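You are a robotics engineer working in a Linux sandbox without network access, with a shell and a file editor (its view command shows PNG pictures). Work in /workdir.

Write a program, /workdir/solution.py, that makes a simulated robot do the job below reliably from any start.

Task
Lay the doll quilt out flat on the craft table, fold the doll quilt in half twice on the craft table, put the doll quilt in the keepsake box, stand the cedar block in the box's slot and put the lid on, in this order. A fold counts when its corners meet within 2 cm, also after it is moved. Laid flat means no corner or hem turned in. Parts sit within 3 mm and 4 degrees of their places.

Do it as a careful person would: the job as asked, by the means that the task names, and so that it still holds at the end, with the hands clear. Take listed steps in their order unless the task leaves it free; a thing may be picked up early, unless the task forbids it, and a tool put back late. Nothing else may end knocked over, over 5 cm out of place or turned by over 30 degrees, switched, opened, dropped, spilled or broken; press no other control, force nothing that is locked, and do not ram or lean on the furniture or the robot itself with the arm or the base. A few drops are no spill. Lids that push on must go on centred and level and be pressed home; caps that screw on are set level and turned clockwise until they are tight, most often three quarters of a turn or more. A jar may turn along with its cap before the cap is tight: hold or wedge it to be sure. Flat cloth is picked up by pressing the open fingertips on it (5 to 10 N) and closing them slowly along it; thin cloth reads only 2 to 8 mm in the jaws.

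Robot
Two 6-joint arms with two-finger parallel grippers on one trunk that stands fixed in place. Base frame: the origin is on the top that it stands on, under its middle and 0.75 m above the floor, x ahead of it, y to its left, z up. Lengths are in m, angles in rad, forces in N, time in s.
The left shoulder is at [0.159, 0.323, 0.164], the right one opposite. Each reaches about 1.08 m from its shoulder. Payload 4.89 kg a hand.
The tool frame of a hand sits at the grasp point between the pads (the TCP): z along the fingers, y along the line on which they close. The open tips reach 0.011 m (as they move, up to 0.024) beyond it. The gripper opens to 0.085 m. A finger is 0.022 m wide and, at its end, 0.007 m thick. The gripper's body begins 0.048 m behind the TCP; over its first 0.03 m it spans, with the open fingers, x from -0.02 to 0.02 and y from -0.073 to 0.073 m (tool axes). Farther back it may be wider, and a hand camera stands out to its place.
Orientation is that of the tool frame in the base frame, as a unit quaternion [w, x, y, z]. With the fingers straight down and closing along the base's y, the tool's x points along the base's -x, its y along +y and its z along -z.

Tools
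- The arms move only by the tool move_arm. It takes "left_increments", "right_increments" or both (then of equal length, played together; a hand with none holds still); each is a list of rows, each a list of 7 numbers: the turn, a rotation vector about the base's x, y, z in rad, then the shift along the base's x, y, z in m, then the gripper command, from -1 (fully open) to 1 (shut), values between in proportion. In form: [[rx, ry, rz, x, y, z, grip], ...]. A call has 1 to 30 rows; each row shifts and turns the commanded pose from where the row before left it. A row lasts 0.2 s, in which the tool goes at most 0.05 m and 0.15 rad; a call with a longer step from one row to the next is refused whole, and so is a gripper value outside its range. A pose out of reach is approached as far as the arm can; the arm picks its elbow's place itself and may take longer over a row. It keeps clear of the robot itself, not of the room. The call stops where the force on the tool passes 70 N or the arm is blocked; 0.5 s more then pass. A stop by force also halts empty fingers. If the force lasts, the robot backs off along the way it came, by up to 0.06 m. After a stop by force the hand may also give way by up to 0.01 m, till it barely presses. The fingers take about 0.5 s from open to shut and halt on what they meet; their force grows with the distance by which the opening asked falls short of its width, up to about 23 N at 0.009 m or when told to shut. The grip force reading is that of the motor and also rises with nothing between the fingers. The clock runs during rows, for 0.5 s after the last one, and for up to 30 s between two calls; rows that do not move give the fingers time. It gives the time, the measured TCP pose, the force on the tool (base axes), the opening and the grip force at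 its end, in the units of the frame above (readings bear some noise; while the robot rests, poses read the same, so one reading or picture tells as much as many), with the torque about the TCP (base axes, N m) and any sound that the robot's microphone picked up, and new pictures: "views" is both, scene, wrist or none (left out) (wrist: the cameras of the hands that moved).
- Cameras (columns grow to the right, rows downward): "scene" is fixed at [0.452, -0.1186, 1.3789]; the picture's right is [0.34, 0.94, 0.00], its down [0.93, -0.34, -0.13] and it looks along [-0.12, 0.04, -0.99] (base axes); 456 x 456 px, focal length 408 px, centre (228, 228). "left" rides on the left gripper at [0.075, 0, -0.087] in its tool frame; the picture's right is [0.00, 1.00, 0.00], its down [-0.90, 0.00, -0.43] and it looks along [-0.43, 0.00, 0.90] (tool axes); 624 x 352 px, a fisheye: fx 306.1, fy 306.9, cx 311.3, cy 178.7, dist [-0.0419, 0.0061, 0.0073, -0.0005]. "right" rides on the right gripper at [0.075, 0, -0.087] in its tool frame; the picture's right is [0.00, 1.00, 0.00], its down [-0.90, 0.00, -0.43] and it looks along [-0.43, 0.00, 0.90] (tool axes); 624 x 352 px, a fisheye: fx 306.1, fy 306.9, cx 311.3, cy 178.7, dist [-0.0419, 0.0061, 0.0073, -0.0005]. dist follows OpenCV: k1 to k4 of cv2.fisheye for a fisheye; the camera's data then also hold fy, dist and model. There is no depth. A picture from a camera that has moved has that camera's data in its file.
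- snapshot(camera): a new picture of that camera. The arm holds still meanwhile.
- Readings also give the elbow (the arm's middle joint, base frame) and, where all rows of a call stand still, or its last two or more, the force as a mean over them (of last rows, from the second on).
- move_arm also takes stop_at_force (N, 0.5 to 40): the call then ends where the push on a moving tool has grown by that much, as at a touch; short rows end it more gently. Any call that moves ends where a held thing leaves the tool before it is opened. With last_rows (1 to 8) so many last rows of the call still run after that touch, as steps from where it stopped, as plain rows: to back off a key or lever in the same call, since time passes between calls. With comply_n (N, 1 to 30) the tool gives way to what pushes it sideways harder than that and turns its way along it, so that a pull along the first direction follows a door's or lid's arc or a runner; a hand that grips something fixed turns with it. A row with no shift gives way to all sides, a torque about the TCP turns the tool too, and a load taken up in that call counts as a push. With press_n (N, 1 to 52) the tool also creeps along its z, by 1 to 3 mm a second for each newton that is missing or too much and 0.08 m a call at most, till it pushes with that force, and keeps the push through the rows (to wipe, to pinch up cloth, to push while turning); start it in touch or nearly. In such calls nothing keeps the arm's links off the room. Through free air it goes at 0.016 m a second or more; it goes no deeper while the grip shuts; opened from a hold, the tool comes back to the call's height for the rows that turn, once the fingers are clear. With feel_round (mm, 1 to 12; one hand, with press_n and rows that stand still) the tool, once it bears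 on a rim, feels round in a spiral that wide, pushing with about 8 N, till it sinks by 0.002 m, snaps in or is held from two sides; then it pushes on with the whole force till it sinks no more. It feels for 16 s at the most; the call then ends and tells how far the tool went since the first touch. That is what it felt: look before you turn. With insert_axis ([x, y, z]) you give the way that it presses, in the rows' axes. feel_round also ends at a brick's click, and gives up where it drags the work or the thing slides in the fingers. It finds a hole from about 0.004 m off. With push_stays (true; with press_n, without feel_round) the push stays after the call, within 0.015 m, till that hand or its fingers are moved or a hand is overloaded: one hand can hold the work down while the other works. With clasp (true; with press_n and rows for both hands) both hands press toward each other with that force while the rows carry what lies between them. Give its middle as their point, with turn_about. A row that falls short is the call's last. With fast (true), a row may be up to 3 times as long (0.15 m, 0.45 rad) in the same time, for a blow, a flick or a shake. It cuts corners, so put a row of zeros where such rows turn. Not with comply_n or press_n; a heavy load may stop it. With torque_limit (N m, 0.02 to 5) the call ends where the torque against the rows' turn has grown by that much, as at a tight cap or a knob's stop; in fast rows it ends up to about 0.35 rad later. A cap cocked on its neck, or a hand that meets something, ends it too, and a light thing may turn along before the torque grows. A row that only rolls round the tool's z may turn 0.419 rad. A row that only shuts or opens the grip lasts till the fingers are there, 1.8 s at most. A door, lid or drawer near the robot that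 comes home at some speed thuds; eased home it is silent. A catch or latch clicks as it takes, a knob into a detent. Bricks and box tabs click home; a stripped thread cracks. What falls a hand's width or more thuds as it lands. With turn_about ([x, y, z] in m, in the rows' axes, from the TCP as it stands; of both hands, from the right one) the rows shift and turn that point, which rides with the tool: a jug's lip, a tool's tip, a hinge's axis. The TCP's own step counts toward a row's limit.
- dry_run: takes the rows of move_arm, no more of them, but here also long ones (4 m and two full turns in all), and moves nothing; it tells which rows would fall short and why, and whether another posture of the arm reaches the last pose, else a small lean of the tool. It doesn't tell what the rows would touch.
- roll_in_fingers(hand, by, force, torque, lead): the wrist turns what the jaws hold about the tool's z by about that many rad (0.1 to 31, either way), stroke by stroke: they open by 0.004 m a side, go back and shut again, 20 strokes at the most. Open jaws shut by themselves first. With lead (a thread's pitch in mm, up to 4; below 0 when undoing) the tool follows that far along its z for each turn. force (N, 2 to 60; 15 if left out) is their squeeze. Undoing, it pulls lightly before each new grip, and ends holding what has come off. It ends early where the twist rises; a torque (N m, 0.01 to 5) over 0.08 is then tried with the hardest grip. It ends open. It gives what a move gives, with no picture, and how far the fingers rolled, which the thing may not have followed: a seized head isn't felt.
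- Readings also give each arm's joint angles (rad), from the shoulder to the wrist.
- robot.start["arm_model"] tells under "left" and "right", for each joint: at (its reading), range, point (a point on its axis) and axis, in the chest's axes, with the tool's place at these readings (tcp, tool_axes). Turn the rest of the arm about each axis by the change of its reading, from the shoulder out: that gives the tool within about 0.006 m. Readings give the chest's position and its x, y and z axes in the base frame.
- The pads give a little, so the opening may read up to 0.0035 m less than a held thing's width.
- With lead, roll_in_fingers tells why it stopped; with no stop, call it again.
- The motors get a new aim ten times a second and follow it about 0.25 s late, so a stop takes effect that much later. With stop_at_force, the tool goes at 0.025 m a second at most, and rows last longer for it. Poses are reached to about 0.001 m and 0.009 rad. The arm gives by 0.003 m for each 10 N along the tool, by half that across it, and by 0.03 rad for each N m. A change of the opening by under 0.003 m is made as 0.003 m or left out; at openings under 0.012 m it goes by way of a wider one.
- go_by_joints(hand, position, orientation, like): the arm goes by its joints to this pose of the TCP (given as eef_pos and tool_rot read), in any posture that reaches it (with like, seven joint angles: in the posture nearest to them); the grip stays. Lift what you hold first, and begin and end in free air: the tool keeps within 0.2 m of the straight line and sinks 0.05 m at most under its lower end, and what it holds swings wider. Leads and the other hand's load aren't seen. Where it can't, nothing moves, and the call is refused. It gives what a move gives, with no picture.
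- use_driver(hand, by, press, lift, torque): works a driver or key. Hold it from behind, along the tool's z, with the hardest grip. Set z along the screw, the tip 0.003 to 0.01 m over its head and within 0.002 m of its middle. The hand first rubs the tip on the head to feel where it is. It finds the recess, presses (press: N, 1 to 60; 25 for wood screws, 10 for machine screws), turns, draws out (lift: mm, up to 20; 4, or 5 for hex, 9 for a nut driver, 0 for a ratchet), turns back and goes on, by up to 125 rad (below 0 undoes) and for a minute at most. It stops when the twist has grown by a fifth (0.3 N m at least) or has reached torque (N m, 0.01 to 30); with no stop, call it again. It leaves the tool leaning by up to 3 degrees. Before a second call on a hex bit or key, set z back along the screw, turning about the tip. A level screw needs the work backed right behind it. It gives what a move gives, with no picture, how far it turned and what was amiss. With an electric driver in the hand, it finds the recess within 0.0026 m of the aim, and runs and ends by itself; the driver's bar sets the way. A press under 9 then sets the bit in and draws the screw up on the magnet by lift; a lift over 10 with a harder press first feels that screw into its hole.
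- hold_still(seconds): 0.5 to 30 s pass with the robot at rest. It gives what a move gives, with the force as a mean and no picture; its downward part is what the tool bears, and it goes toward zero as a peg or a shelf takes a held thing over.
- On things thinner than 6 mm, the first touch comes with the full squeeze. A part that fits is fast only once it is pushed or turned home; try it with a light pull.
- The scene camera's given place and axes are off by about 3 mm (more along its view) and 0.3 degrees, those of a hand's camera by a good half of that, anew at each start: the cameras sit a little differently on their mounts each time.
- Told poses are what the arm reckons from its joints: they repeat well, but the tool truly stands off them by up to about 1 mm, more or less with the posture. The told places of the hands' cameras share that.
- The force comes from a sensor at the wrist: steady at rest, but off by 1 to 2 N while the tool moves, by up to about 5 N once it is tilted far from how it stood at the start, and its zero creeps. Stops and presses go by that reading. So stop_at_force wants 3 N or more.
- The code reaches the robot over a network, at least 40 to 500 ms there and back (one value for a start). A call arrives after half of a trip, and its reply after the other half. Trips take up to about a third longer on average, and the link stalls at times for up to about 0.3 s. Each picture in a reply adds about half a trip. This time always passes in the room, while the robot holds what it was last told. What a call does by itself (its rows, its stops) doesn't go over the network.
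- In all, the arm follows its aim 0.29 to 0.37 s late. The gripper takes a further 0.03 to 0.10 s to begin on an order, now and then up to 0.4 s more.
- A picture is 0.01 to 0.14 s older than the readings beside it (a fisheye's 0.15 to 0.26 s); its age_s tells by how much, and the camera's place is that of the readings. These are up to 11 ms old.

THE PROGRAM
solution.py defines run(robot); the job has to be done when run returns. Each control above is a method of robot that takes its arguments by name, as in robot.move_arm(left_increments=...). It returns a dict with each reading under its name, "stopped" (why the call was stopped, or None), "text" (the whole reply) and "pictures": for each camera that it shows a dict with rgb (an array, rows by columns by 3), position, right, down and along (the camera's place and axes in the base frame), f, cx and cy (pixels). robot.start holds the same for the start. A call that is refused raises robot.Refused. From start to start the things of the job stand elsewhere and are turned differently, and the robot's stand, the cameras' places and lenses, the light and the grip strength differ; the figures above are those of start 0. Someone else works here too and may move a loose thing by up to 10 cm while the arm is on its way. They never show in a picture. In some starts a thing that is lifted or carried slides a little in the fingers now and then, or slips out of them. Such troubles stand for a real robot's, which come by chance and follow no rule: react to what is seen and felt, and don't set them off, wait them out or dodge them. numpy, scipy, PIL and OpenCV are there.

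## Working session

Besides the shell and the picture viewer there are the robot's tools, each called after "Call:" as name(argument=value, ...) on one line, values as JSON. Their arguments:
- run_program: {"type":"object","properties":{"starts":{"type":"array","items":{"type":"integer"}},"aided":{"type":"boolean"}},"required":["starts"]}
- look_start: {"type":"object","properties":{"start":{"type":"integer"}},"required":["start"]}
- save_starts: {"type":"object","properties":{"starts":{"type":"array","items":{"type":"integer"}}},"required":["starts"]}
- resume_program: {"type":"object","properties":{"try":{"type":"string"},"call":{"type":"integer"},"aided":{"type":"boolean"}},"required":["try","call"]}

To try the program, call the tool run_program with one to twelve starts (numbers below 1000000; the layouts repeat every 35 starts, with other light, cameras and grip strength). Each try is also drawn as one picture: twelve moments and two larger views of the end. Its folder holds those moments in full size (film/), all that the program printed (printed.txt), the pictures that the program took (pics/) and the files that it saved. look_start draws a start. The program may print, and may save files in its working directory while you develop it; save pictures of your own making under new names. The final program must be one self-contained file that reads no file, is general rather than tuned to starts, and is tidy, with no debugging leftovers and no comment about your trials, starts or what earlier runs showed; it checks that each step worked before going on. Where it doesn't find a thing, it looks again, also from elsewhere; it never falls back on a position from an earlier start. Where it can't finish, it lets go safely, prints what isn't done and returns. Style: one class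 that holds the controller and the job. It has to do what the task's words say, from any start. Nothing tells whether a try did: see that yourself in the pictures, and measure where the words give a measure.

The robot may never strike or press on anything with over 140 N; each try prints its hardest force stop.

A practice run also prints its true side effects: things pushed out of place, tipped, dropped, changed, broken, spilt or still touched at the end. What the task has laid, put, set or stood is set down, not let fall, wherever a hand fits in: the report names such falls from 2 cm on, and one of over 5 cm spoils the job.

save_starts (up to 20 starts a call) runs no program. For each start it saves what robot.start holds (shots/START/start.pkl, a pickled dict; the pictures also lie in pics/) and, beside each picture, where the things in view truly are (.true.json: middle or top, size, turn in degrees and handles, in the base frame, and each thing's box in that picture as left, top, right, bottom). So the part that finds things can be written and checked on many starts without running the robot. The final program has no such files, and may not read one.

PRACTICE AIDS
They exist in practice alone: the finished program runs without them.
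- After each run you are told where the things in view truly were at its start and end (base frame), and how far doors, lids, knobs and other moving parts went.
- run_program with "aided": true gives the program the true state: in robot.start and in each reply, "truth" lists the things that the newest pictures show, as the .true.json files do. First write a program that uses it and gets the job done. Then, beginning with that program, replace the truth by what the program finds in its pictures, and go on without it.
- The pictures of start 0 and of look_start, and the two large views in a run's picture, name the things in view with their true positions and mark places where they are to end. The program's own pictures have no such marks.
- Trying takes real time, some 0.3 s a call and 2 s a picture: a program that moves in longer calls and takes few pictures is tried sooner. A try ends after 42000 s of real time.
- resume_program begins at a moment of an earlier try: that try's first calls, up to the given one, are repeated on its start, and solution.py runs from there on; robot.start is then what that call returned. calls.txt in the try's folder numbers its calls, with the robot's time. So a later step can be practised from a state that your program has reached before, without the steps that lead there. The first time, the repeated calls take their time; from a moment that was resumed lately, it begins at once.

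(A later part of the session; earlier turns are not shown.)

```bash
cd /workdir && cat src/50_quilt_steps.py
```

```text
    # ------------------------------------------------------------------ handling the quilt

    def has_cloth(self, hand):
        return self.jaw[hand] == 0 and 0.0017 < self.opening(hand) < 0.01

    def pinch_edges(self, holds, width, thickness=0.003):
        """For each {hand: (point on an edge, outward bearing, spin)}, sweeps the edge up between the fingers.

        The inner finger presses the cloth down and stays; the outer one bears on the table and closes.
        """
        level, step_up = {hand: 0.035 for hand in holds}, {hand: thickness for hand in holds}

        def at(hand, opening):
            point, outward, spin = holds[hand]
            out = unit(outward)
            lean = out * np.degrees(np.arcsin(step_up[hand] / (opening + 0.007)))
            return self.tip_at(point - out * (width - 0.004), level[hand] + step_up[hand] / 2, spin, lean, opening, -out)

        def load(hand):
            force, torque = self.wrench(hand) - zero[hand]
            return force[2], np.array([-torque[1], torque[0]]) @ unit(holds[hand][1]) / max(force[2], 3)

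        self.move({hand: at(hand, width) for hand in holds}, jaw=width, wait=2)
        zero = {hand: self.wrench(hand) for hand in holds}
        for hand in holds:
            before = self.pose(hand)[2]
            self.touch(hand, 0.045)
            level[hand] += self.pose(hand)[2] - before
        for trial in range(4):
            loads = {hand: load(hand) for hand in holds}
            if trial and all(abs(force - 10) < 2.5 and abs(lever - 0.005) < 0.008 for force, lever in loads.values()):
                break
            steps = {}
            for hand, (force, lever) in loads.items():
                start = at(hand, width)
                level[hand] -= 0.0003 * (10 - force)
                step_up[hand] -= 0.02 * np.clip(lever - 0.005, -0.03, 0.03) * (trial > 0)
                steps[hand] = [(start, width)] + [(at(hand, width), width)] * 3
            self.play(steps)
        self.robot.note('  edge', {h: np.round([level[h] * 1000, step_up[h] * 1000, load(h)[0], load(h)[1] * 1000], 1).tolist() for h in holds})
        # The arm answers later than the fingers, so its rows lead theirs by one.
        openings = np.linspace(width, 0.013, round((width - 0.013) / 0.004) + 1)
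        self.play({hand: [(at(hand, ahead) + [0, 0, 1e-5 * i, 0, 0, 0], opening) for i, (ahead, opening)
                          in enumerate(zip([*openings, 0.013], [width, *openings]))] for hand in holds})
        steps = {}
        for hand in holds:
            start = self.pose(hand)
            eased = start + [*unit(holds[hand][1]) * -0.005, 0.0003 * (load(hand)[0] - 7), 0, 0, 0]
            steps[hand] = [(start, 0.013)] + [(eased, 0.013)] * 2 + [(eased + [0, 0, 1e-4, 0, 0, 0], 0)] * 3
        self.play(steps)
        self.try_move({hand: self.shifted(hand, z=0.004) * [1, 1, 1, 1, 0, 0] for hand in holds}, wait=1)
        self.robot.note('  pinched', {h: self.opening(h) for h in holds})

    def pinch_tops(self, poses):
        """At each {hand: pose}, presses both fingertips on the cloth and gathers its top layer between them."""
        self.travel({hand: [*pose[:2], 0.045, *pose[3:]] for hand, pose in poses.items()}, jaw=0.04)
        for hand in poses:
            self.touch(hand, 0.04)
            self.play({hand: [(self.pose(hand), width) for width in (*np.linspace(0.04, 0, 7), 0, 0)]}, press_n=7)
            self.try_move({hand: self.shifted(hand, z=0.004)})
        self.robot.note('  top pinched', {h: self.opening(h) for h in poses})
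        if not all(map(self.has_cloth, poses)):
            raise RuntimeError("the cloth did not stay in the fingers")

    def take_hem(self, holds):
        """Takes the hem at these points, each hand trying again till it has a good hold."""
        for width in (0.04, 0.044, 0.04, 0.048):
            missing = {hand: hold for hand, hold in holds.items() if not self.has_cloth(hand)}
            if not missing:
                return
            if any(self.jaw[hand] == 0 for hand in missing):
                self.grip(missing, width, rows=2)
            self.travel({hand: [*point, 0.11, spin, 0, 0] for hand, (point, _, spin) in missing.items()},
                        height=0.11 if len(missing) < len(holds) else 0.16, jaw=width)
            for hand, (point, outward, spin) in missing.items():
                self.robot.tag = 'close'
                point, outward = self.confirm_hem(hand, point, outward)
                missing[hand] = point, outward, self.spin_for(hand, point, spin + wrap(outward - spin - 90, 180))
            self.pinch_edges(missing, width)
        if not all(map(self.has_cloth, holds)):
            raise RuntimeError("the hem did not stay in the fingers")

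    def abreast(self, hands, middle, z, spread, across=90):
        """Upright poses side by side, the left hand at the bearing `across` from the right, cameras outward."""
        poses = {}
        for hand in hands:
            point = middle + SIDE[hand] * spread / 2 * unit(across)
            spin = np.clip(across - 180 * (hand == "left"), *self.heading(hand, point) + np.array([-165, 165]))
            poses[hand] = np.array([*point, z, spin, 0, 0])
        return poses

    def move_through(self, stations, **options):
        self.move({hand: [station[hand] for station in stations] for hand in stations[0]}, **options)

    def stretch(self, widest):
        """Draws the left hand away from the right till the cloth between them is taut; gives their distance."""
        offset = (self.pose("left") - self.pose("right"))[:2]
        away = unit(bearing(offset)) * max(widest - length(offset), 0.001)
        self.try_move({"left": self.shifted("left", *away)}, stop_at_force=3)
        return length((self.pose("left") - self.pose("right"))[:2])

    def slip_off(self, ways, width=OPEN):
        """Opens a little and sweeps on in each {hand: direction}, which also wipes the held edge flat."""
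        self.play({hand: [(self.pose(hand), self.opening(hand) + 0.017)] * 3 for hand in ways})
        self.try_move({hand: self.shifted(hand, *0.03 * way, 0.017) for hand, way in ways.items()}, speed=0.07)
        self.grip(ways, width, rows=3)
        self.try_move({hand: self.shifted(hand, z=0.1) for hand in ways})

    def spread_out(self, hands, toward):
        """Lifts the quilt till it hangs, and draws it out over the table along x."""
        spread = 0.12
        self.move({hand: self.shifted(hand, z=0.03) for hand in hands}, speed=0.1)
        if len(hands) == 2:
            offset = (self.pose("left") - self.pose("right"))[:2]
            middle, spread = (self.pose("left") + self.pose("right"))[:2] / 2, length(offset)
            across = 90 + wrap(bearing(offset) - 90)
            goal = np.array([WORK[0] - 0.08 * toward, WORK[1] + (spread - 0.33) / 4])
            self.move_through([self.abreast(hands, middle + (goal - middle) * t, 0.06 + 0.12 * t, spread,
                                            across + (90 - across) * t) for t in np.linspace(0.2, 1, 5)], speed=0.12)
            spread = self.stretch(QUILT - 0.01)
        self.robot.note('  spread', spread)
        start, end = WORK + np.array([(0.21, 0), (-0.205, 0)] if toward < 0 else [(-0.245, -0.03), (0.17, 0)])
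        self.move_through([self.abreast(hands, start + (end - start) * t, z, spread) for t, z in (
            (0.22, 0.38), (0, 0.42), (0.01, 0.385), (0.145, 0.345), (0.385, 0.27), (0.72, 0.13), (0.93, 0.04),
            (1, 0.031))], speed=0.12)
        self.slip_off(dict.fromkeys(hands, np.array([toward, 0])))

    def drag(self, start, end, spread, *across):
        """Presses two fingertips on the quilt, on either side of the start, and slides it to the end."""
        self.travel(self.abreast(HANDS, start, 0.045, spread, across[0]), jaw=0)
        for hand in HANDS:
            self.touch(hand, 0.03)
        self.play({hand: [(self.pose(hand), 0)] * 3 for hand in HANDS}, press_n=5)
        self.try_move({hand: self.abreast(HANDS, end, self.pose(hand)[2], spread, across[-1])[hand] for hand in HANDS},
                      speed=0.05, press_n=5)
        self.robot.note('  dragged', {h: self.wrench(h)[0] for h in HANDS})
        self.move({hand: self.shifted(hand, z=0.05) for hand in HANDS})

    def smooth(self, view, toward):
        """Draws an open quilt back by the hem that was laid first, which unrolls the hem that was held."""
        corners = view.corners[(WORK[0] - view.corners[:, 0]) * toward > 0.08]
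        if (len(corners) != 2 or abs(length(corners[0] - corners[1]) - QUILT) > 0.015
                or view.covered.sum() * view.step ** 2 < 0.7 * QUILT ** 2):
            return False
        across = bearing(corners[0] - corners[1]) % 180
        way, middle = unit(across + 90 * toward), corners.mean(0)
        start = middle - 0.012 * way
        self.drag(start, start + way * np.clip(0.22 - abs(middle[0] - 0.44), 0.02, 0.06), QUILT - 0.11, across)
        self.park("right")
        return True

    def flatten(self, folded):
        """Spreads the quilt out till it lies flat, and gives its corners."""
        self.robot.tag = 'survey'
        view = self.survey()
        for attempt in range(16):
            holds, toward = self.choose_holds(view, 0.003 * min(attempt, 6))
            self.robot.keep((holds, toward))
            pinches = {} if holds else self.choose_pinch(view)
            # A pinch of the top layer alone parts layers that a hold on the hem would keep together.
            if holds and attempt % 4 == 3 * (not folded):
                pinches = {hand: [*(point - 0.026 * unit(outward)), 0, spin, 0, 0]
                           for hand, (point, outward, spin) in holds.items()}
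            hands = list(holds or pinches)
            try:
                self.park(*(hand for hand in HANDS if hand not in hands))
                if pinches:
                    self.pinch_tops(pinches)
                else:
                    self.take_hem(holds)
                self.spread_out(hands, toward)
            except RuntimeError as error:
                print("Spreading the quilt again:", error)
                self.let_go()
            self.park("right")
            self.robot.tag = 'survey'
            view = self.survey()
            self.robot.note('laid', self.robot.n, self.state['clock'], self.robot.quilt(), 'corners', len(view.corners))
            if self.smooth(view, toward):
                view = self.survey()
                corners = self.flat_corners(view)
                self.robot.note('smoothed', self.robot.n, self.state['clock'], self.robot.quilt(), 'corners', len(view.corners), 'flat', corners is not None)
                if corners is not None:
                    return corners
        raise RuntimeError("the quilt could not be laid flat")

    def fold_once(self, corners):
        """Lifts the quilt by the middles of two hems, so that its halves hang together, and lays them down."""
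        field = self.measure_field(corners)
        middles = (field + np.roll(field, -1, 0)) / 2
        axes = bearing(middles - np.roll(middles, 2, 0)) % 360
        across = axes[np.abs(axes - 120).argmin()]
        self.robot.note('  across', across)
        spread = length(middles[0] - middles[2]) if across in axes[::2] else length(middles[1] - middles[3])
        spread += 2 * (BORDER - 0.02)
        self.pinch_tops(self.abreast(HANDS, field.mean(0), 0, spread, across))
        self.move({hand: self.shifted(hand, z=0.03) for hand in HANDS}, speed=0.1)
        spread = self.stretch(QUILT - 0.02)
        middle = (self.pose("left") + self.pose("right"))[:2] / 2
        goal = FOLDED + [0, 0.17]
        self.robot.note('  spread', spread)
        self.move_through([self.abreast(HANDS, middle + (goal - middle) * t, 0.27, spread, across + (180 - across) * t)
                           for t in np.linspace(0, 1, 7)], speed=0.12, wait=2)
        self.move_through([self.abreast(HANDS, goal - [0, along], z, spread, 180) for along, z in (
            (0, 0.25), (0.02, 0.215), (0.1, 0.16), (0.22, 0.04), (0.25, 0.031))], speed=0.12)
        self.slip_off(dict.fromkeys(HANDS, unit(-90)))

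    def take_end(self, outline):
        """Takes both layers of the half-folded quilt's far end; gives the left hand's point and the hands' distance.

        The right hand pinches the crease beside that end and raises it. The left one puts a
        finger under the raised end and runs it along to the hems.
        """
        _, crease, hems, _ = outline
        across = bearing(hems - crease)
        ahead, aside = unit(across - 90), unit(across)
        pinch = crease - 0.022 * ahead
        self.travel({"left": [*(hems + 0.1 * aside), 0.15, across - 180, 0, 0],
                     "right": [*pinch, 0.1, across - 90, 0, 0]}, jaw=0.034)
        self.pinch_edges({"right": (pinch, across + 180, across - 90)}, 0.034)
        if not self.has_cloth("right"):
            raise RuntimeError("the crease did not stay in the fingers")
        self.move({"right": [self.tip_at(pinch + 0.025 * aside + inward * unit(across + 27), z, across - 90, -lean * aside)
                             for inward, z, lean in ((0.008, 0.04, 15), (0.025, 0.085, 35))]}, speed=0.1)
        self.move({"left": [*hems, 0.12, across - 180, 0, 0]}, jaw=0.07)
        seen = self.sight_corner(hems, across + 180)
        self.robot.note('  far corner', hems, seen, across)
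        self.dev_snap('raised')

        def under(point, z, opening=0.07):
            return self.tip_at(point, z, across - 180, 48 * ahead, opening, ahead)

        entry, hold = crease + 0.086 * aside, seen - 0.005 * aside - 0.038 * ahead
        self.move({"left": [under(hems + 0.03 * ahead, 0.07), under(entry + 0.03 * ahead, 0.03),
                            under(entry + 0.015 * ahead, 0.0065)]})
        entry -= 0.038 * ahead
        self.move({"left": [under(entry, 0.0065), under(0.7 * entry + 0.3 * hold, 0.016), under(hold, 0.016)]},
                  speed=0.05)
        self.shut_onto(lambda opening: {"left": under(hold, 0.016, opening)}, 0.07)
        self.dev_snap('shut')
        return hold, np.hypot((hold - pinch) @ aside - 0.047, 0.069) - 0.01

    def shut_onto(self, poses, width):
        """Shuts the fingers onto the one that lies under the cloth; poses(opening) keeps that one still."""
        openings = [*np.linspace(width, 0.012, 6), 0.003, 0, 0, 0, 0]
        self.play({hand: [(poses(ahead)[hand], opening) for ahead, opening in zip(openings, [width, *openings])]
                   for hand in poses(0)})
        if not all(map(self.has_cloth, poses(0))):
            raise RuntimeError("the quilt's end is not in the fingers")

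    def fold_twice(self, outline):
        """Carries the far end of the half-folded quilt over onto its near end."""
        start, spread = self.take_end(outline)
        across = bearing(outline[3] - outline[0])
        ahead, aside = unit(across - 90), unit(across)

        def station(t, corner):
            point = start + (corner - 0.02 * aside + 0.027 * ahead - start) * t
            z = 0.016 + 0.2 * min(t, 1 - t)
            return {"left": self.tip_at(point, z, across - 180, (48 - 73 * t) * ahead),
                    "right": self.tip_at(point - spread * aside, z + 0.002, across - 90 + 180 * t,
                                         -(35 + 15 * np.sin(np.pi * t)) * aside)}

        corner = outline[3]
        self.move({"right": station(0, corner)["right"]}, speed=0.1)
        self.move_through([station(t, corner) for t in np.linspace(0.125, 0.75, 6)], speed=0.1)
        self.dev_snap('apex')
        corner = self.sight_corner(corner, across - 90)
        self.robot.note('  corner', corner)
        self.move_through([station(t, corner) for t in (0.875, 1)], speed=0.1)
        self.dev_snap('down')
        self.slip_off({"left": -ahead, "right": -aside}, 0.04)
        self.dev_snap('off')

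    def feel_edge(self):
        """The x of the table's far edge."""
        self.travel({"left": self.tip_at((0.8, 0.1), 0.015, 0)}, jaw=0)
        if self.touch("left", 0.027) or self.try_move({"left": self.shifted("left", x=-0.2)}, stop_at_force=3):
            raise RuntimeError("the table's edge was not found")
        edge = self.pose("left")[0] - 0.0155
        self.robot.note('  table edge', edge, self.wrench('left')[0])
        self.move({"left": [self.shifted("left", x=0.01), self.shifted("left", x=0.01, z=0.1)]})
        return edge

    def crease_hold(self, middle, z, lean, across=90, width=0.0):
        """Poses with the farther fingertips on either side of the middle; hands that lean ahead also lean apart."""
        ahead, aside = unit(across - 90), unit(across)
        return {hand: self.tip_at(middle + side * GRIP_SPREAD / 2 * aside, z, across - 90 - side * (90 - 0.2 * lean),
                                  lean * (ahead + 0.6 * side * aside), width, ahead) for hand, side in SIDE.items()}

    def take_crease(self, outline):
        """Slides the folded quilt's crease over the table's edge and takes all layers there by their faces."""
        across = bearing(outline[2] - outline[1])
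        edge = np.array([self.edge, FOLDED[1]])
        self.drag(outline[1:3].mean(0) - 0.055 * unit(across - 90), edge + [OVERHANG - 0.055, 0], GRIP_SPREAD, across, 90)
        self.dev_snap('dragged')
        self.move(self.crease_hold(edge + [OVERHANG + 0.008, 0], 0.04, 38, width=OPEN), jaw=OPEN)
        self.move_through([self.crease_hold(edge + [x, 0], z, 38, width=OPEN) for x, z in (
            (OVERHANG + 0.008, -0.01), (0.028, -0.03), (0.008, -0.03), (0.005, 0.008))], speed=0.06)
        self.dev_snap('up')
        self.shut_onto(lambda opening: self.crease_hold(edge + [0.005, 0], 0.008, 38, width=opening), OPEN)
        self.dev_snap('shut')
        return edge

    def box_quilt(self, outline):
        """Lifts the folded quilt by its crease and draws it over the box's near rim onto the floor."""
        edge = self.take_crease(outline)
        self.move_through([self.crease_hold(edge - [back, 0], z, lean) for back, z, lean in (
            (0.01, 0.06, 25), (0.055, 0.13, 10), (0.125, 0.19, 0), (0.145, 0.26, 0))], speed=0.1)
        self.dev_snap('hang')
        across = 90 + wrap(self.box[2], 180)
        ahead, goal = unit(across - 90), placed(self.box, (0, -0.019))
        self.move(self.crease_hold(goal - 0.17 * ahead, 0.26, 0, across), speed=0.1, wait=4)
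        self.dev_snap('before')
        self.move_through([self.crease_hold(goal + along * ahead, z, 0, across) for along, z in (
            (-0.17, 0.17), (-0.1, 0.15), (-0.04, 0.105), (0, 0.07), (0.05, 0.024))], speed=0.08)
        self.dev_snap('down')
        self.slip_off(dict.fromkeys(HANDS, ahead), 0.03)
        self.dev_snap('off')

    def dev_fold(self, folds, outline, fitted, excess, bare, whole):
        R = self.robot
        if 'doll quilt' not in R.truth: return R.note('FOLD', R.tag, R.n, excess * 1000, round(bare * 1000), whole)
        c = np.array(R.truth['doll quilt']['own_corners'])
        d = c[np.argsort(c[:, 0])]
        t = length(d[::2] - d[1::2]).max() if folds == 1 else length(c[:, None] - c).max()
        c = c[np.argsort(c[:, 2])]
        R.note('FOLD', R.tag, R.n, self.state['clock'], 'true', round(t * 1000), 'excess', np.round(excess * 1000), 'bare', round(bare * 1000), 'whole %.2f' % whole, 'fit', np.round(fitted * 1000).astype(int).tolist(), 'corners', np.round((c - c[0] * [1, 1, 0] * (folds - 1)) * 1000).astype(int).tolist())

    def dev_snap(self, tag):
        R = self.robot
        if 'doll quilt' not in R.truth: return
        old, R.tag = R.tag, tag
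        R.snapshot(camera='left')
        if tag in ('shut', 'down', 'off'): R.snapshot(camera='right')
        c = np.array(R.truth['doll quilt']['own_corners'])
        tips = [self.pose(h)[:3] + attitude(*self.pose(h)[3:])[:, 2] * self.overhang(self.opening(h)) for h in HANDS]
        R.note('   ', tag, R.n, 'tips', *np.round(np.array(tips) * 1000).astype(int).tolist(), 'w', *[self.opening(h) for h in HANDS], 'f', *[self.wrench(h)[0] for h in HANDS], 'corners', *np.round(c * 1000).astype(int).tolist())
        R.tag = old
```

```bash
cd /workdir && cat src/30_cameras.py src/45_find_quilt.py
```

```text
    # ------------------------------------------------------------------ cameras

    @staticmethod
    def project(picture, points):
        offset = points - picture["position"]
        x, y, z = (offset @ picture[axis] for axis in ("right", "down", "along"))
        radius = np.hypot(x, y) + 1e-12
        angle = np.minimum(np.arctan2(radius, z), 1.5)
        scale = angle * np.polyval([*picture["dist"][::-1], 1], angle ** 2) / radius
        return np.stack([picture["cx"] + picture["f"] * x * scale,
                         picture["cy"] + picture["fy"] * y * scale], -1) - 0.5

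    def sample(self, picture, points, z):
        """(redness, blueness, brightness) against the table's at points of a level plane; 0 if unseen."""
        points = np.concatenate([points, np.full(points.shape[:-1] + (1,), z)], -1)
        pixels = self.project(picture, points).astype(np.float32).reshape(len(points), -1, 2)
        return cv2.remap(picture["colour"], pixels, None, cv2.INTER_LINEAR).reshape(points.shape)

    @staticmethod
    def grid(centre, half, step):
        offsets = [np.arange(-h, h + step / 2, step) for h in np.broadcast_to(half, 2)]
        return np.asarray(centre[:2]) + np.stack(np.meshgrid(*offsets, indexing="ij"), -1)

    def develop(self, hand, picture):
        """Adds to a picture its colours as log ratios, with the camera's tint of the table taken off."""
        for key in ("position", "right", "down", "along"):
            picture[key] = np.asarray(picture[key], float)
        log = np.log(cv2.GaussianBlur(picture["rgb"].astype(np.float32), (0, 0), 0.6) + 8)
        red, green, blue = np.moveaxis(log, -1, 0)
        picture["colour"] = np.dstack([red - green, blue - green, green])
        if hand not in self.tint:
            seen = self.sample(picture, self.grid((0.38, 0.08), (0.28, 0.52), 0.005), 0).reshape(-1, 3)
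            glare = seen[:, 0] + seen[:, 2] > np.log(254)
            seen = seen[(seen[:, 0] < 0.27) & (seen[:, 1] < 0) & (seen[:, 2] > 4.2) & ~glare]
            self.tint[hand] = np.median(seen, 0)
        picture["colour"] -= self.tint[hand]
        return picture

    def snap(self, hand):
        self.state = self.robot.hold_still(seconds=0.5)
        return self.develop(hand, dict(self.robot.snapshot(camera=hand)["pictures"][hand]))

    def look(self, hand, spot, height, spin=None):
        """A picture from straight above the spot, which then lies clear of the open fingers."""
        spin = self.spin_for(hand, spot, self.heading(hand, spot) + 90 * SIDE[hand] if spin is None else spin)
        lean = 13 * unit(spin)
        position = np.array([*spot[:2], height]) - attitude(spin, *lean) @ CAMERA_MOUNT
        self.travel({hand: [*position, spin, *lean]}, height=min(0.2, position[2]), jaw=OPEN)
        return self.snap(hand)

    @staticmethod
    def wood(colour):
        red, blue = colour[..., 0], colour[..., 1]
        return np.clip(np.minimum(red + blue, 3 * red) / 0.2, 0, 1)
    # ------------------------------------------------------------------ seeing the quilt

    def cloth_map(self, picture, centre, half, step, z=0.003):
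        """A plan view of the quilt: its red binding, its blue border and all that it covers."""
        points = self.grid(centre, half, step)
        redness, blueness, brightness = np.moveaxis(self.sample(picture, points, z), -1, 0)
        rays = np.insert(points, 2, z, -1) - picture["position"]
        clear = (rays @ picture["down"] < 0.14 * (rays @ picture["along"])) & (points[..., 0] > 0.12)
        red = np.clip(np.minimum(redness, 0.74 * (redness + blueness)) / 0.65, 0, 1) * clear
        blue = np.clip(np.minimum(blueness, 0.6 * (blueness - redness)) / 0.46, 0, 1) * clear
        tinted = np.uint8((blueness > 0.045) & clear | (red > 0.45))
        disc = np.uint8(length(self.grid((0, 0), round(0.004 / step), 1)) < 0.004 / step + 0.5)
        count, labels = cv2.connectedComponents(cv2.morphologyEx(tinted, cv2.MORPH_CLOSE, disc))
        vivid = np.bincount(labels.ravel(), (np.maximum(red, blue) > 0.6).ravel(), count + 1)[1:]
        covered = binary_fill_holes(labels == 1 + vivid.argmax()) & (vivid.max() * step ** 2 > 0.0002)
        contrast = brightness + np.maximum(redness, blueness).clip(0) + np.abs(redness) + 2 * np.abs(blueness)
        return SimpleNamespace(points=points, step=step, red=red, blue=blue, covered=covered,
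                               contrast=np.minimum(contrast, 0.5))

    @staticmethod
    def read(view, layer, points):
        """The values of one of a plan view's layers at these points."""
        index = (np.asarray(points) - view.points[0, 0]) / view.step
        return map_coordinates(np.float32(layer), np.moveaxis(index, -1, 0), order=1)

    def find_hems(self, view):
        """Points on the edge wherever a thin red binding runs beside the border, with outward bearings."""
        offsets = self.grid((0, 0), round(0.026 / view.step) * view.step, view.step)

        def band(layer, outward, inner, outer):
            inside = np.minimum(0.007 - np.abs(offsets @ unit(outward + 90)),
                                (outer - inner) / 2 - np.abs(offsets @ unit(outward) - (outer + inner) / 2))
            kernel = np.clip(inside / view.step + 0.5, 0, 1)
            return cv2.filter2D(layer, -1, kernel / kernel.sum(), borderType=cv2.BORDER_CONSTANT)

        turns = np.arange(0, 360, 7.5)
        binding = np.array([band(view.red, turn, -0.006, 0) - band(view.red, turn, 0.002, 0.008) for turn in turns])
        border = np.array([band(view.blue, turn, -0.02, -0.008) - 0.3 for turn in turns])
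        scores = np.sqrt(binding.clip(0) * border.clip(0))
        score, outward = scores.max(0), turns[scores.argmax(0)]
        ridge = np.all([score >= self.read(view, score, view.points + side * view.step * unit(outward))
                        for side in (-1, 1)], 0)
        order = np.argsort(-score[ridge])[:np.sum(score[ridge] > 0.27)]
        points, outward, chosen = view.points[ridge][order], outward[ridge][order], []
        for i, point in enumerate(points):
            if np.all(length(points[chosen] - point) > 0.006):
                chosen.append(i)
        points, outward = points[chosen], outward[chosen]
        offset = points - points[:, None]
        in_line = ((length(offset) < 0.014) & (np.abs(wrap(outward - outward[:, None])) < 20)
                   & (np.abs((offset * unit(outward)).sum(-1)) < 0.003))
        return points[in_line.sum(1) > 1], outward[in_line.sum(1) > 1]

    def find_corners(self, view, points, outward):
        """The quilt's own corners: red tips at which two hems meet."""
        normals, tips = unit(outward), []
        turn = wrap(outward - outward[:, None])
        for i, j in np.argwhere((turn > 65) & (turn < 130) & (length(points - points[:, None]) < 0.05)):
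            tip = np.linalg.solve(normals[[i, j]], (normals * points).sum(1)[[i, j]])
            arms = (tip - points[i]) @ unit(outward[i] + 90), (points[j] - tip) @ unit(outward[j] + 90)
            middle = unit(outward[i] + turn[i, j] / 2)
            binding = np.linspace(tip - 0.005 * middle, points[[i, j]] - 0.003 * normals[[i, j]], 6)
            if (0.016 < min(arms) and max(arms) < 0.04 and self.read(view, view.red, binding).min() > 0.3
                    and self.read(view, view.red, binding[-1] + 1.5 * (tip - points[[i, j]])).max() < 0.3
                    and self.read(view, view.blue, [tip - 0.021 * middle])[0] > 0.55):
                tips.append(tip)
        tips, corners = np.reshape(tips, (-1, 2)), []
        while len(tips):
            near = length(tips - tips[0]) < 0.02
            corners.append(np.median(tips[near], 0))
            tips = tips[~near]
        return np.reshape(corners, (-1, 2))

    def see_quilt(self, picture, centre, half, step):
        view = self.cloth_map(picture, centre, half, step)
        view.hem, view.outward = self.find_hems(view)
        view.corners = self.find_corners(view, view.hem, view.outward)
        return view

    def survey(self):
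        """The whole quilt, seen from high above it."""
        aim = WORK
        for other in ((0.45, 0.3), (0.45, -0.2), WORK, WORK, WORK, WORK):
            hand = "left" if aim[1] > -0.03 else "right"
            view = self.see_quilt(self.look(hand, aim, 0.63, 90 * SIDE[hand]), aim, (0.33, 0.25), 0.002)
            seen = view.points[view.covered]
            if len(seen):
                other = WORK[0], (seen[:, 1].min() + seen[:, 1].max()) / 2
                if np.abs(seen[:, 1] - aim[1]).max() < 0.22 or abs(other[1] - aim[1]) < 0.01:
                    return view
            self.park(hand)
            aim = np.array(other)
        raise RuntimeError("the quilt was not found")

    @staticmethod
    def flat_corners(view):
        """The four corners, anticlockwise, if the quilt lies open with all of its hem showing."""
        if len(view.corners) != 4:
            return None
        corners = view.corners[np.argsort(bearing(view.corners - view.corners.mean(0)))]
        for start, end, opposite in zip(corners, np.roll(corners, -1, 0), np.roll(corners, 2, 0)):
            hem = view.hem[np.abs(wrap(view.outward + 90 - bearing(end - start))) < 25]
            line = np.linspace(start, end, 32)[2:-2]
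            if (abs(length(end - start) - QUILT) > 0.013 or abs(length(opposite - start) - QUILT * 2 ** 0.5) > 0.02
                    or np.min(length(line[:, None] - hem), 1, initial=1).max() > 0.013):
                return None
        return corners

    def hem_quality(self, view):
        """For each hem point, how good a hold it is: it sticks out, with room for a finger and bare table beyond."""
        offset = view.hem - view.hem[:, None]
        along = (offset * unit(view.outward + 90)[:, None]).sum(-1)
        along *= (length(offset) < 0.022) & (np.abs(wrap(view.outward - view.outward[:, None])) < 30)
        corner = np.min(length(view.hem[:, None] - view.corners), 1, initial=1)
        room = np.minimum(np.max(along, 1, initial=0), np.max(-along, 1, initial=0)) > 0.005
        heap = binary_fill_holes(cv2.morphologyEx(np.uint8(view.covered), cv2.MORPH_CLOSE, np.ones((9, 9), np.uint8)))
        around = self.read(view, cv2.GaussianBlur(np.float32(heap), (0, 0), 0.03 / view.step), view.hem)
        beyond = self.read(view, heap, view.hem + 0.012 * unit(view.outward))
        return (0.25 * (0.45 - around) - 0.03 * (~room & (corner > 0.03)) - 0.05 * beyond
                - 1.0 * ((corner < 0.019) | (gap(self.box, view.hem) < 0.04)))

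    @staticmethod
    def hem_spans(view):
        """For two hem points, the way anticlockwise along one hem from the first to the second, less its doubt."""
        offset = view.hem - view.hem[:, None]
        way, bend = length(offset), np.abs(wrap(view.outward - view.outward[:, None]))
        ahead = unit(view.outward + 90)
        linked = ((np.minimum((offset * ahead).sum(-1), (offset * ahead[:, None]).sum(-1)) > 0.35 * way)
                  & (way < 0.1) & (bend < np.minimum(25 + 1000 * way, 85)))
        for corner in view.corners:
            along, across = ((unit(view.outward + turn) * (corner - view.hem)).sum(1) for turn in (90, 0))
            along *= np.abs(across) < 0.004 + 0.2 * np.abs(along)
            linked &= ~((along[:, None] > 0) & (way > along[:, None]) | (along < 0) & (way > -along))
        doubt = 0.5 * np.maximum(way - 0.02, 0) + 0.001 * np.maximum(bend - 25, 0)
        plain, doubted = (np.minimum(shortest_path(cost * linked), 9) for cost in (way, way + doubt))
        askew = np.maximum(*(np.abs(wrap(bearing(offset) - 90 - turn)) for turn in (view.outward, view.outward[:, None])))
        return np.where(plain < QUILT - 0.015, 2 * plain - doubted - 0.004 * np.maximum(askew - 55, 0), -9)

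    def reaches(self, hand, points, spins):
        """Whether the hand can work at these points of the table."""
        own, other = (length(points - ARM_BASE * [1, side * SIDE[hand]]) for side in (1, -1))
        return ((own > 0.3) & (own < 0.88) & (other > 0.33) & (length(points) > 0.19) & (points[..., 0] < self.edge - 0.01)
                & (np.abs(wrap(spins - self.heading(hand, points))) < 160))

    def choose_holds(self, view, luck):
        """Where to take the hem, as {hand: (point, outward bearing, spin)}, and which way to lay the quilt.

        Two points far apart on one hem are best. `luck` blurs the choice, so that it does not repeat.
        """
        quality = self.hem_quality(view) + luck * self.random.normal(size=len(view.hem))
        spans, offset = self.hem_spans(view), view.hem[:, None] - view.hem
        swing = np.abs(wrap(bearing(offset) - 90))
        options = []
        for toward, span in ((-1, spans), (1, spans.T - 0.02)):
            spins = {hand: view.outward - 90 * toward * SIDE[hand] for hand in HANDS}
            usable = {hand: quality - ~self.reaches(hand, view.hem, spins[hand]) for hand in HANDS}
            score = (span + usable["left"][:, None] + usable["right"] - 0.0003 * swing
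                     - (swing > 105) - (length(offset) < 0.15))
            if score.size and score.max() > 0.08:
                options.append((score.max(), toward, dict(zip(HANDS, np.unravel_index(score.argmax(), score.shape)))))
            for hand in HANDS:
                score = (usable[hand] + 0.005 * np.sign(SIDE[hand] * (view.hem[:, 1] - WORK[1]))
                         + 0.001 * toward * (unit(view.outward)[:, 0] - 0.2))
                if score.size and score.max() > -0.5:
                    options.append((score.max() - 0.1, toward, {hand: score.argmax()}))
        _, toward, chosen = max(options, key=lambda option: option[0], default=(0, -1, {}))
        return {hand: (view.hem[i], view.outward[i],
                       self.spin_for(hand, view.hem[i], view.outward[i] - 90 * toward * SIDE[hand]))
                for hand, i in chosen.items()}, toward

    def choose_pinch(self, view):
        """Where to pinch a quilt that offers no hem, as {hand: pose}."""
        score = cv2.GaussianBlur(view.blue + 0.3 * view.covered, (0, 0), 3) * self.random.uniform(0.8, 1, view.blue.shape)
        score *= np.abs(gap(self.box, view.points)) > 0.05
        hand = "left" if view.points[view.covered][:, 1].mean() > 0 else "right"
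        score *= self.reaches(hand, view.points, self.heading(hand, view.points))
        if score.max() < 0.1:
            raise RuntimeError("the quilt is out of reach")
        point = view.points.reshape(-1, 2)[score.argmax()]
        return {hand: [*point, 0, self.heading(hand, point) + self.random.uniform(-90, 90), 0, 0]}

    def confirm_hem(self, hand, point, outward):
        """The hem point and its outward bearing, seen anew by the hand that hovers over it."""
        view = self.see_quilt(self.snap(hand), point, 0.06, 0.001)
        for corner in view.corners:
            if length(corner - point) < 0.035:
                point = corner + CORNER_HOLD * unit(bearing(point - corner))
        off = length(view.hem - point) + 0.0005 * np.maximum(np.abs(wrap(view.outward - outward)) - 25, 0)
        if np.min(off, initial=1) > 0.035:
            raise RuntimeError("the hem is not where it was seen")
        nearest = view.hem[off.argmin()]
        near = (length(view.hem - nearest) < 0.014) & (np.abs(wrap(view.outward - view.outward[off.argmin()])) < 30)
        outward = bearing(unit(view.outward[near]).mean(0))
        point = nearest + unit(outward + 90) * np.clip((point - nearest) @ unit(outward + 90), -0.005, 0.005)
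        return point + unit(outward) * np.median((view.hem[near] - point) @ unit(outward)), outward

    def fit_sides(self, view, layer, corners):
        """Moves the sides of a four-sided figure to where the layer falls off outward; gives the new corners."""
        along, across = np.linspace(0.08, 0.92, 40), np.arange(-0.014, 0.014, 0.0005)
        lines = []
        for start, end in zip(corners, np.roll(corners, -1, 0)):
            outward = unit(bearing(end - start) - 90)
            points = (start + along[:, None] * (end - start))[:, None] + across[:, None] * outward
            found = across[cv2.GaussianBlur(np.diff(self.read(view, layer, points)), (13, 1), 2.5).argmin(1)]
            first, last = least_squares(lambda p: np.interp(along, (0, 1), p) - found, [np.median(found)] * 2,
                                        loss="cauchy", f_scale=0.001).x
            lines.append(np.cross([*start + first * outward, 1], [*end + last * outward, 1]))
        crossings = np.cross(np.roll(lines, 1, 0), lines)
        return crossings[:, :2] / crossings[:, 2:]

    def measure_field(self, corners):
        """The corners of the field inside the flat quilt's border, from two views half a turn apart."""
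        middle, fields = corners.mean(0), []
        for spin in (90, -90):
            view = self.cloth_map(self.look("left", middle, 0.6, spin), middle, 0.28, 0.001)
            fields.append(self.fit_sides(view, -view.blue, middle + (corners - middle) * (1 - 2 * BORDER / QUILT)))
        self.robot.note('  fields', (fields[0] - fields[1]).ravel() * 1000, length(fields[0] - np.roll(fields[0], 1, 0)))
        return np.mean(fields, 0)

    def see_folded(self, picture, spot, level):
        """The outline of all layers of the folded quilt and the top layer's own, anticlockwise from the near right."""
        view = self.cloth_map(picture, spot, (0.235, 0.15), 0.001, level + 0.005)
        vivid = np.maximum(view.red, view.blue)
        _, labels = cv2.connectedComponents(cv2.dilate(np.uint8(vivid > 0.7), None, iterations=15))
        border = labels == np.bincount(labels.ravel(), (view.blue > 0.7).ravel()).argmax()
        border &= cv2.erode(np.uint8(vivid > 0.6), None) > 0
        if border.sum() * view.step ** 2 < 0.004:
            raise RuntimeError("the folded quilt is not where it was laid")
        middle, sides, yaw = cv2.minAreaRect(np.float32(view.points[border] * 1000))
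        view.outline = cv2.boxPoints((middle, np.add(sides, 3), yaw)).astype(float) / 1000
        view.outline = view.outline[np.argsort(bearing(view.outline - view.outline.mean(0)))]
        inward = BORDER * 2 ** 0.5 * unit(bearing(view.outline[1] - view.outline[0]) + np.array([45, 135, 225, 315]))
        view.top = self.fit_sides(view, -view.blue, view.outline + inward) - inward
        return view

    def check_fold(self, hand, spot, folds, level=0.0):
        """The folded quilt's outline, once it is seen that its corners meet.

        Layers that do not lie on one another make the outline too large, stand out from under
        the top one, or break the band of its border.
        """
        views = [self.see_folded(self.look(hand, spot, 0.36, spin), spot, level) for spin in (90, -90)]
        outline, top = np.mean([(view.outline, view.top) for view in views], 0)
        size = QUILT / np.array([folds, 2])
        excess = length(outline - np.roll(outline, -1, 0))[:2] - size
        bare = length(top - outline)[folds + 1:].max()
        band = np.vstack([np.linspace((0.016, -0.016), end, 100) for end in ((0.016, -0.15), (size[0] - 0.02, -0.016))])
        whole = min(self.read(view, view.blue, placed(np.array([*view.top[3], bearing(top[2] - top[3])]), band)).min()
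                    for view in views)
        fitted = np.mean([self.fit_sides(view, view.contrast, view.outline) for view in views], 0)
        self.dev_fold(folds, outline, fitted, excess, bare, whole)
        if np.any(np.abs(excess) > 0.003 + 0.045 * size) or bare > 0.017 or whole < 0.5:
            raise RuntimeError("the quilt's corners do not meet")
        return outline if level else fitted

    def sight_corner(self, corner, turn):
        """A corner of the folded quilt, seen anew by the left hand; its sides run at `turn` and 90 degrees less."""
        view = self.cloth_map(self.snap("left"), corner, 0.09, 0.001)
        square = np.array([(0, 0), (0, -0.05), (0.05, -0.05), (0.05, 0)])
        for _ in range(2):
            corner = self.fit_sides(view, view.contrast, placed(np.array([*corner, turn]), square))[0]
        return corner
```

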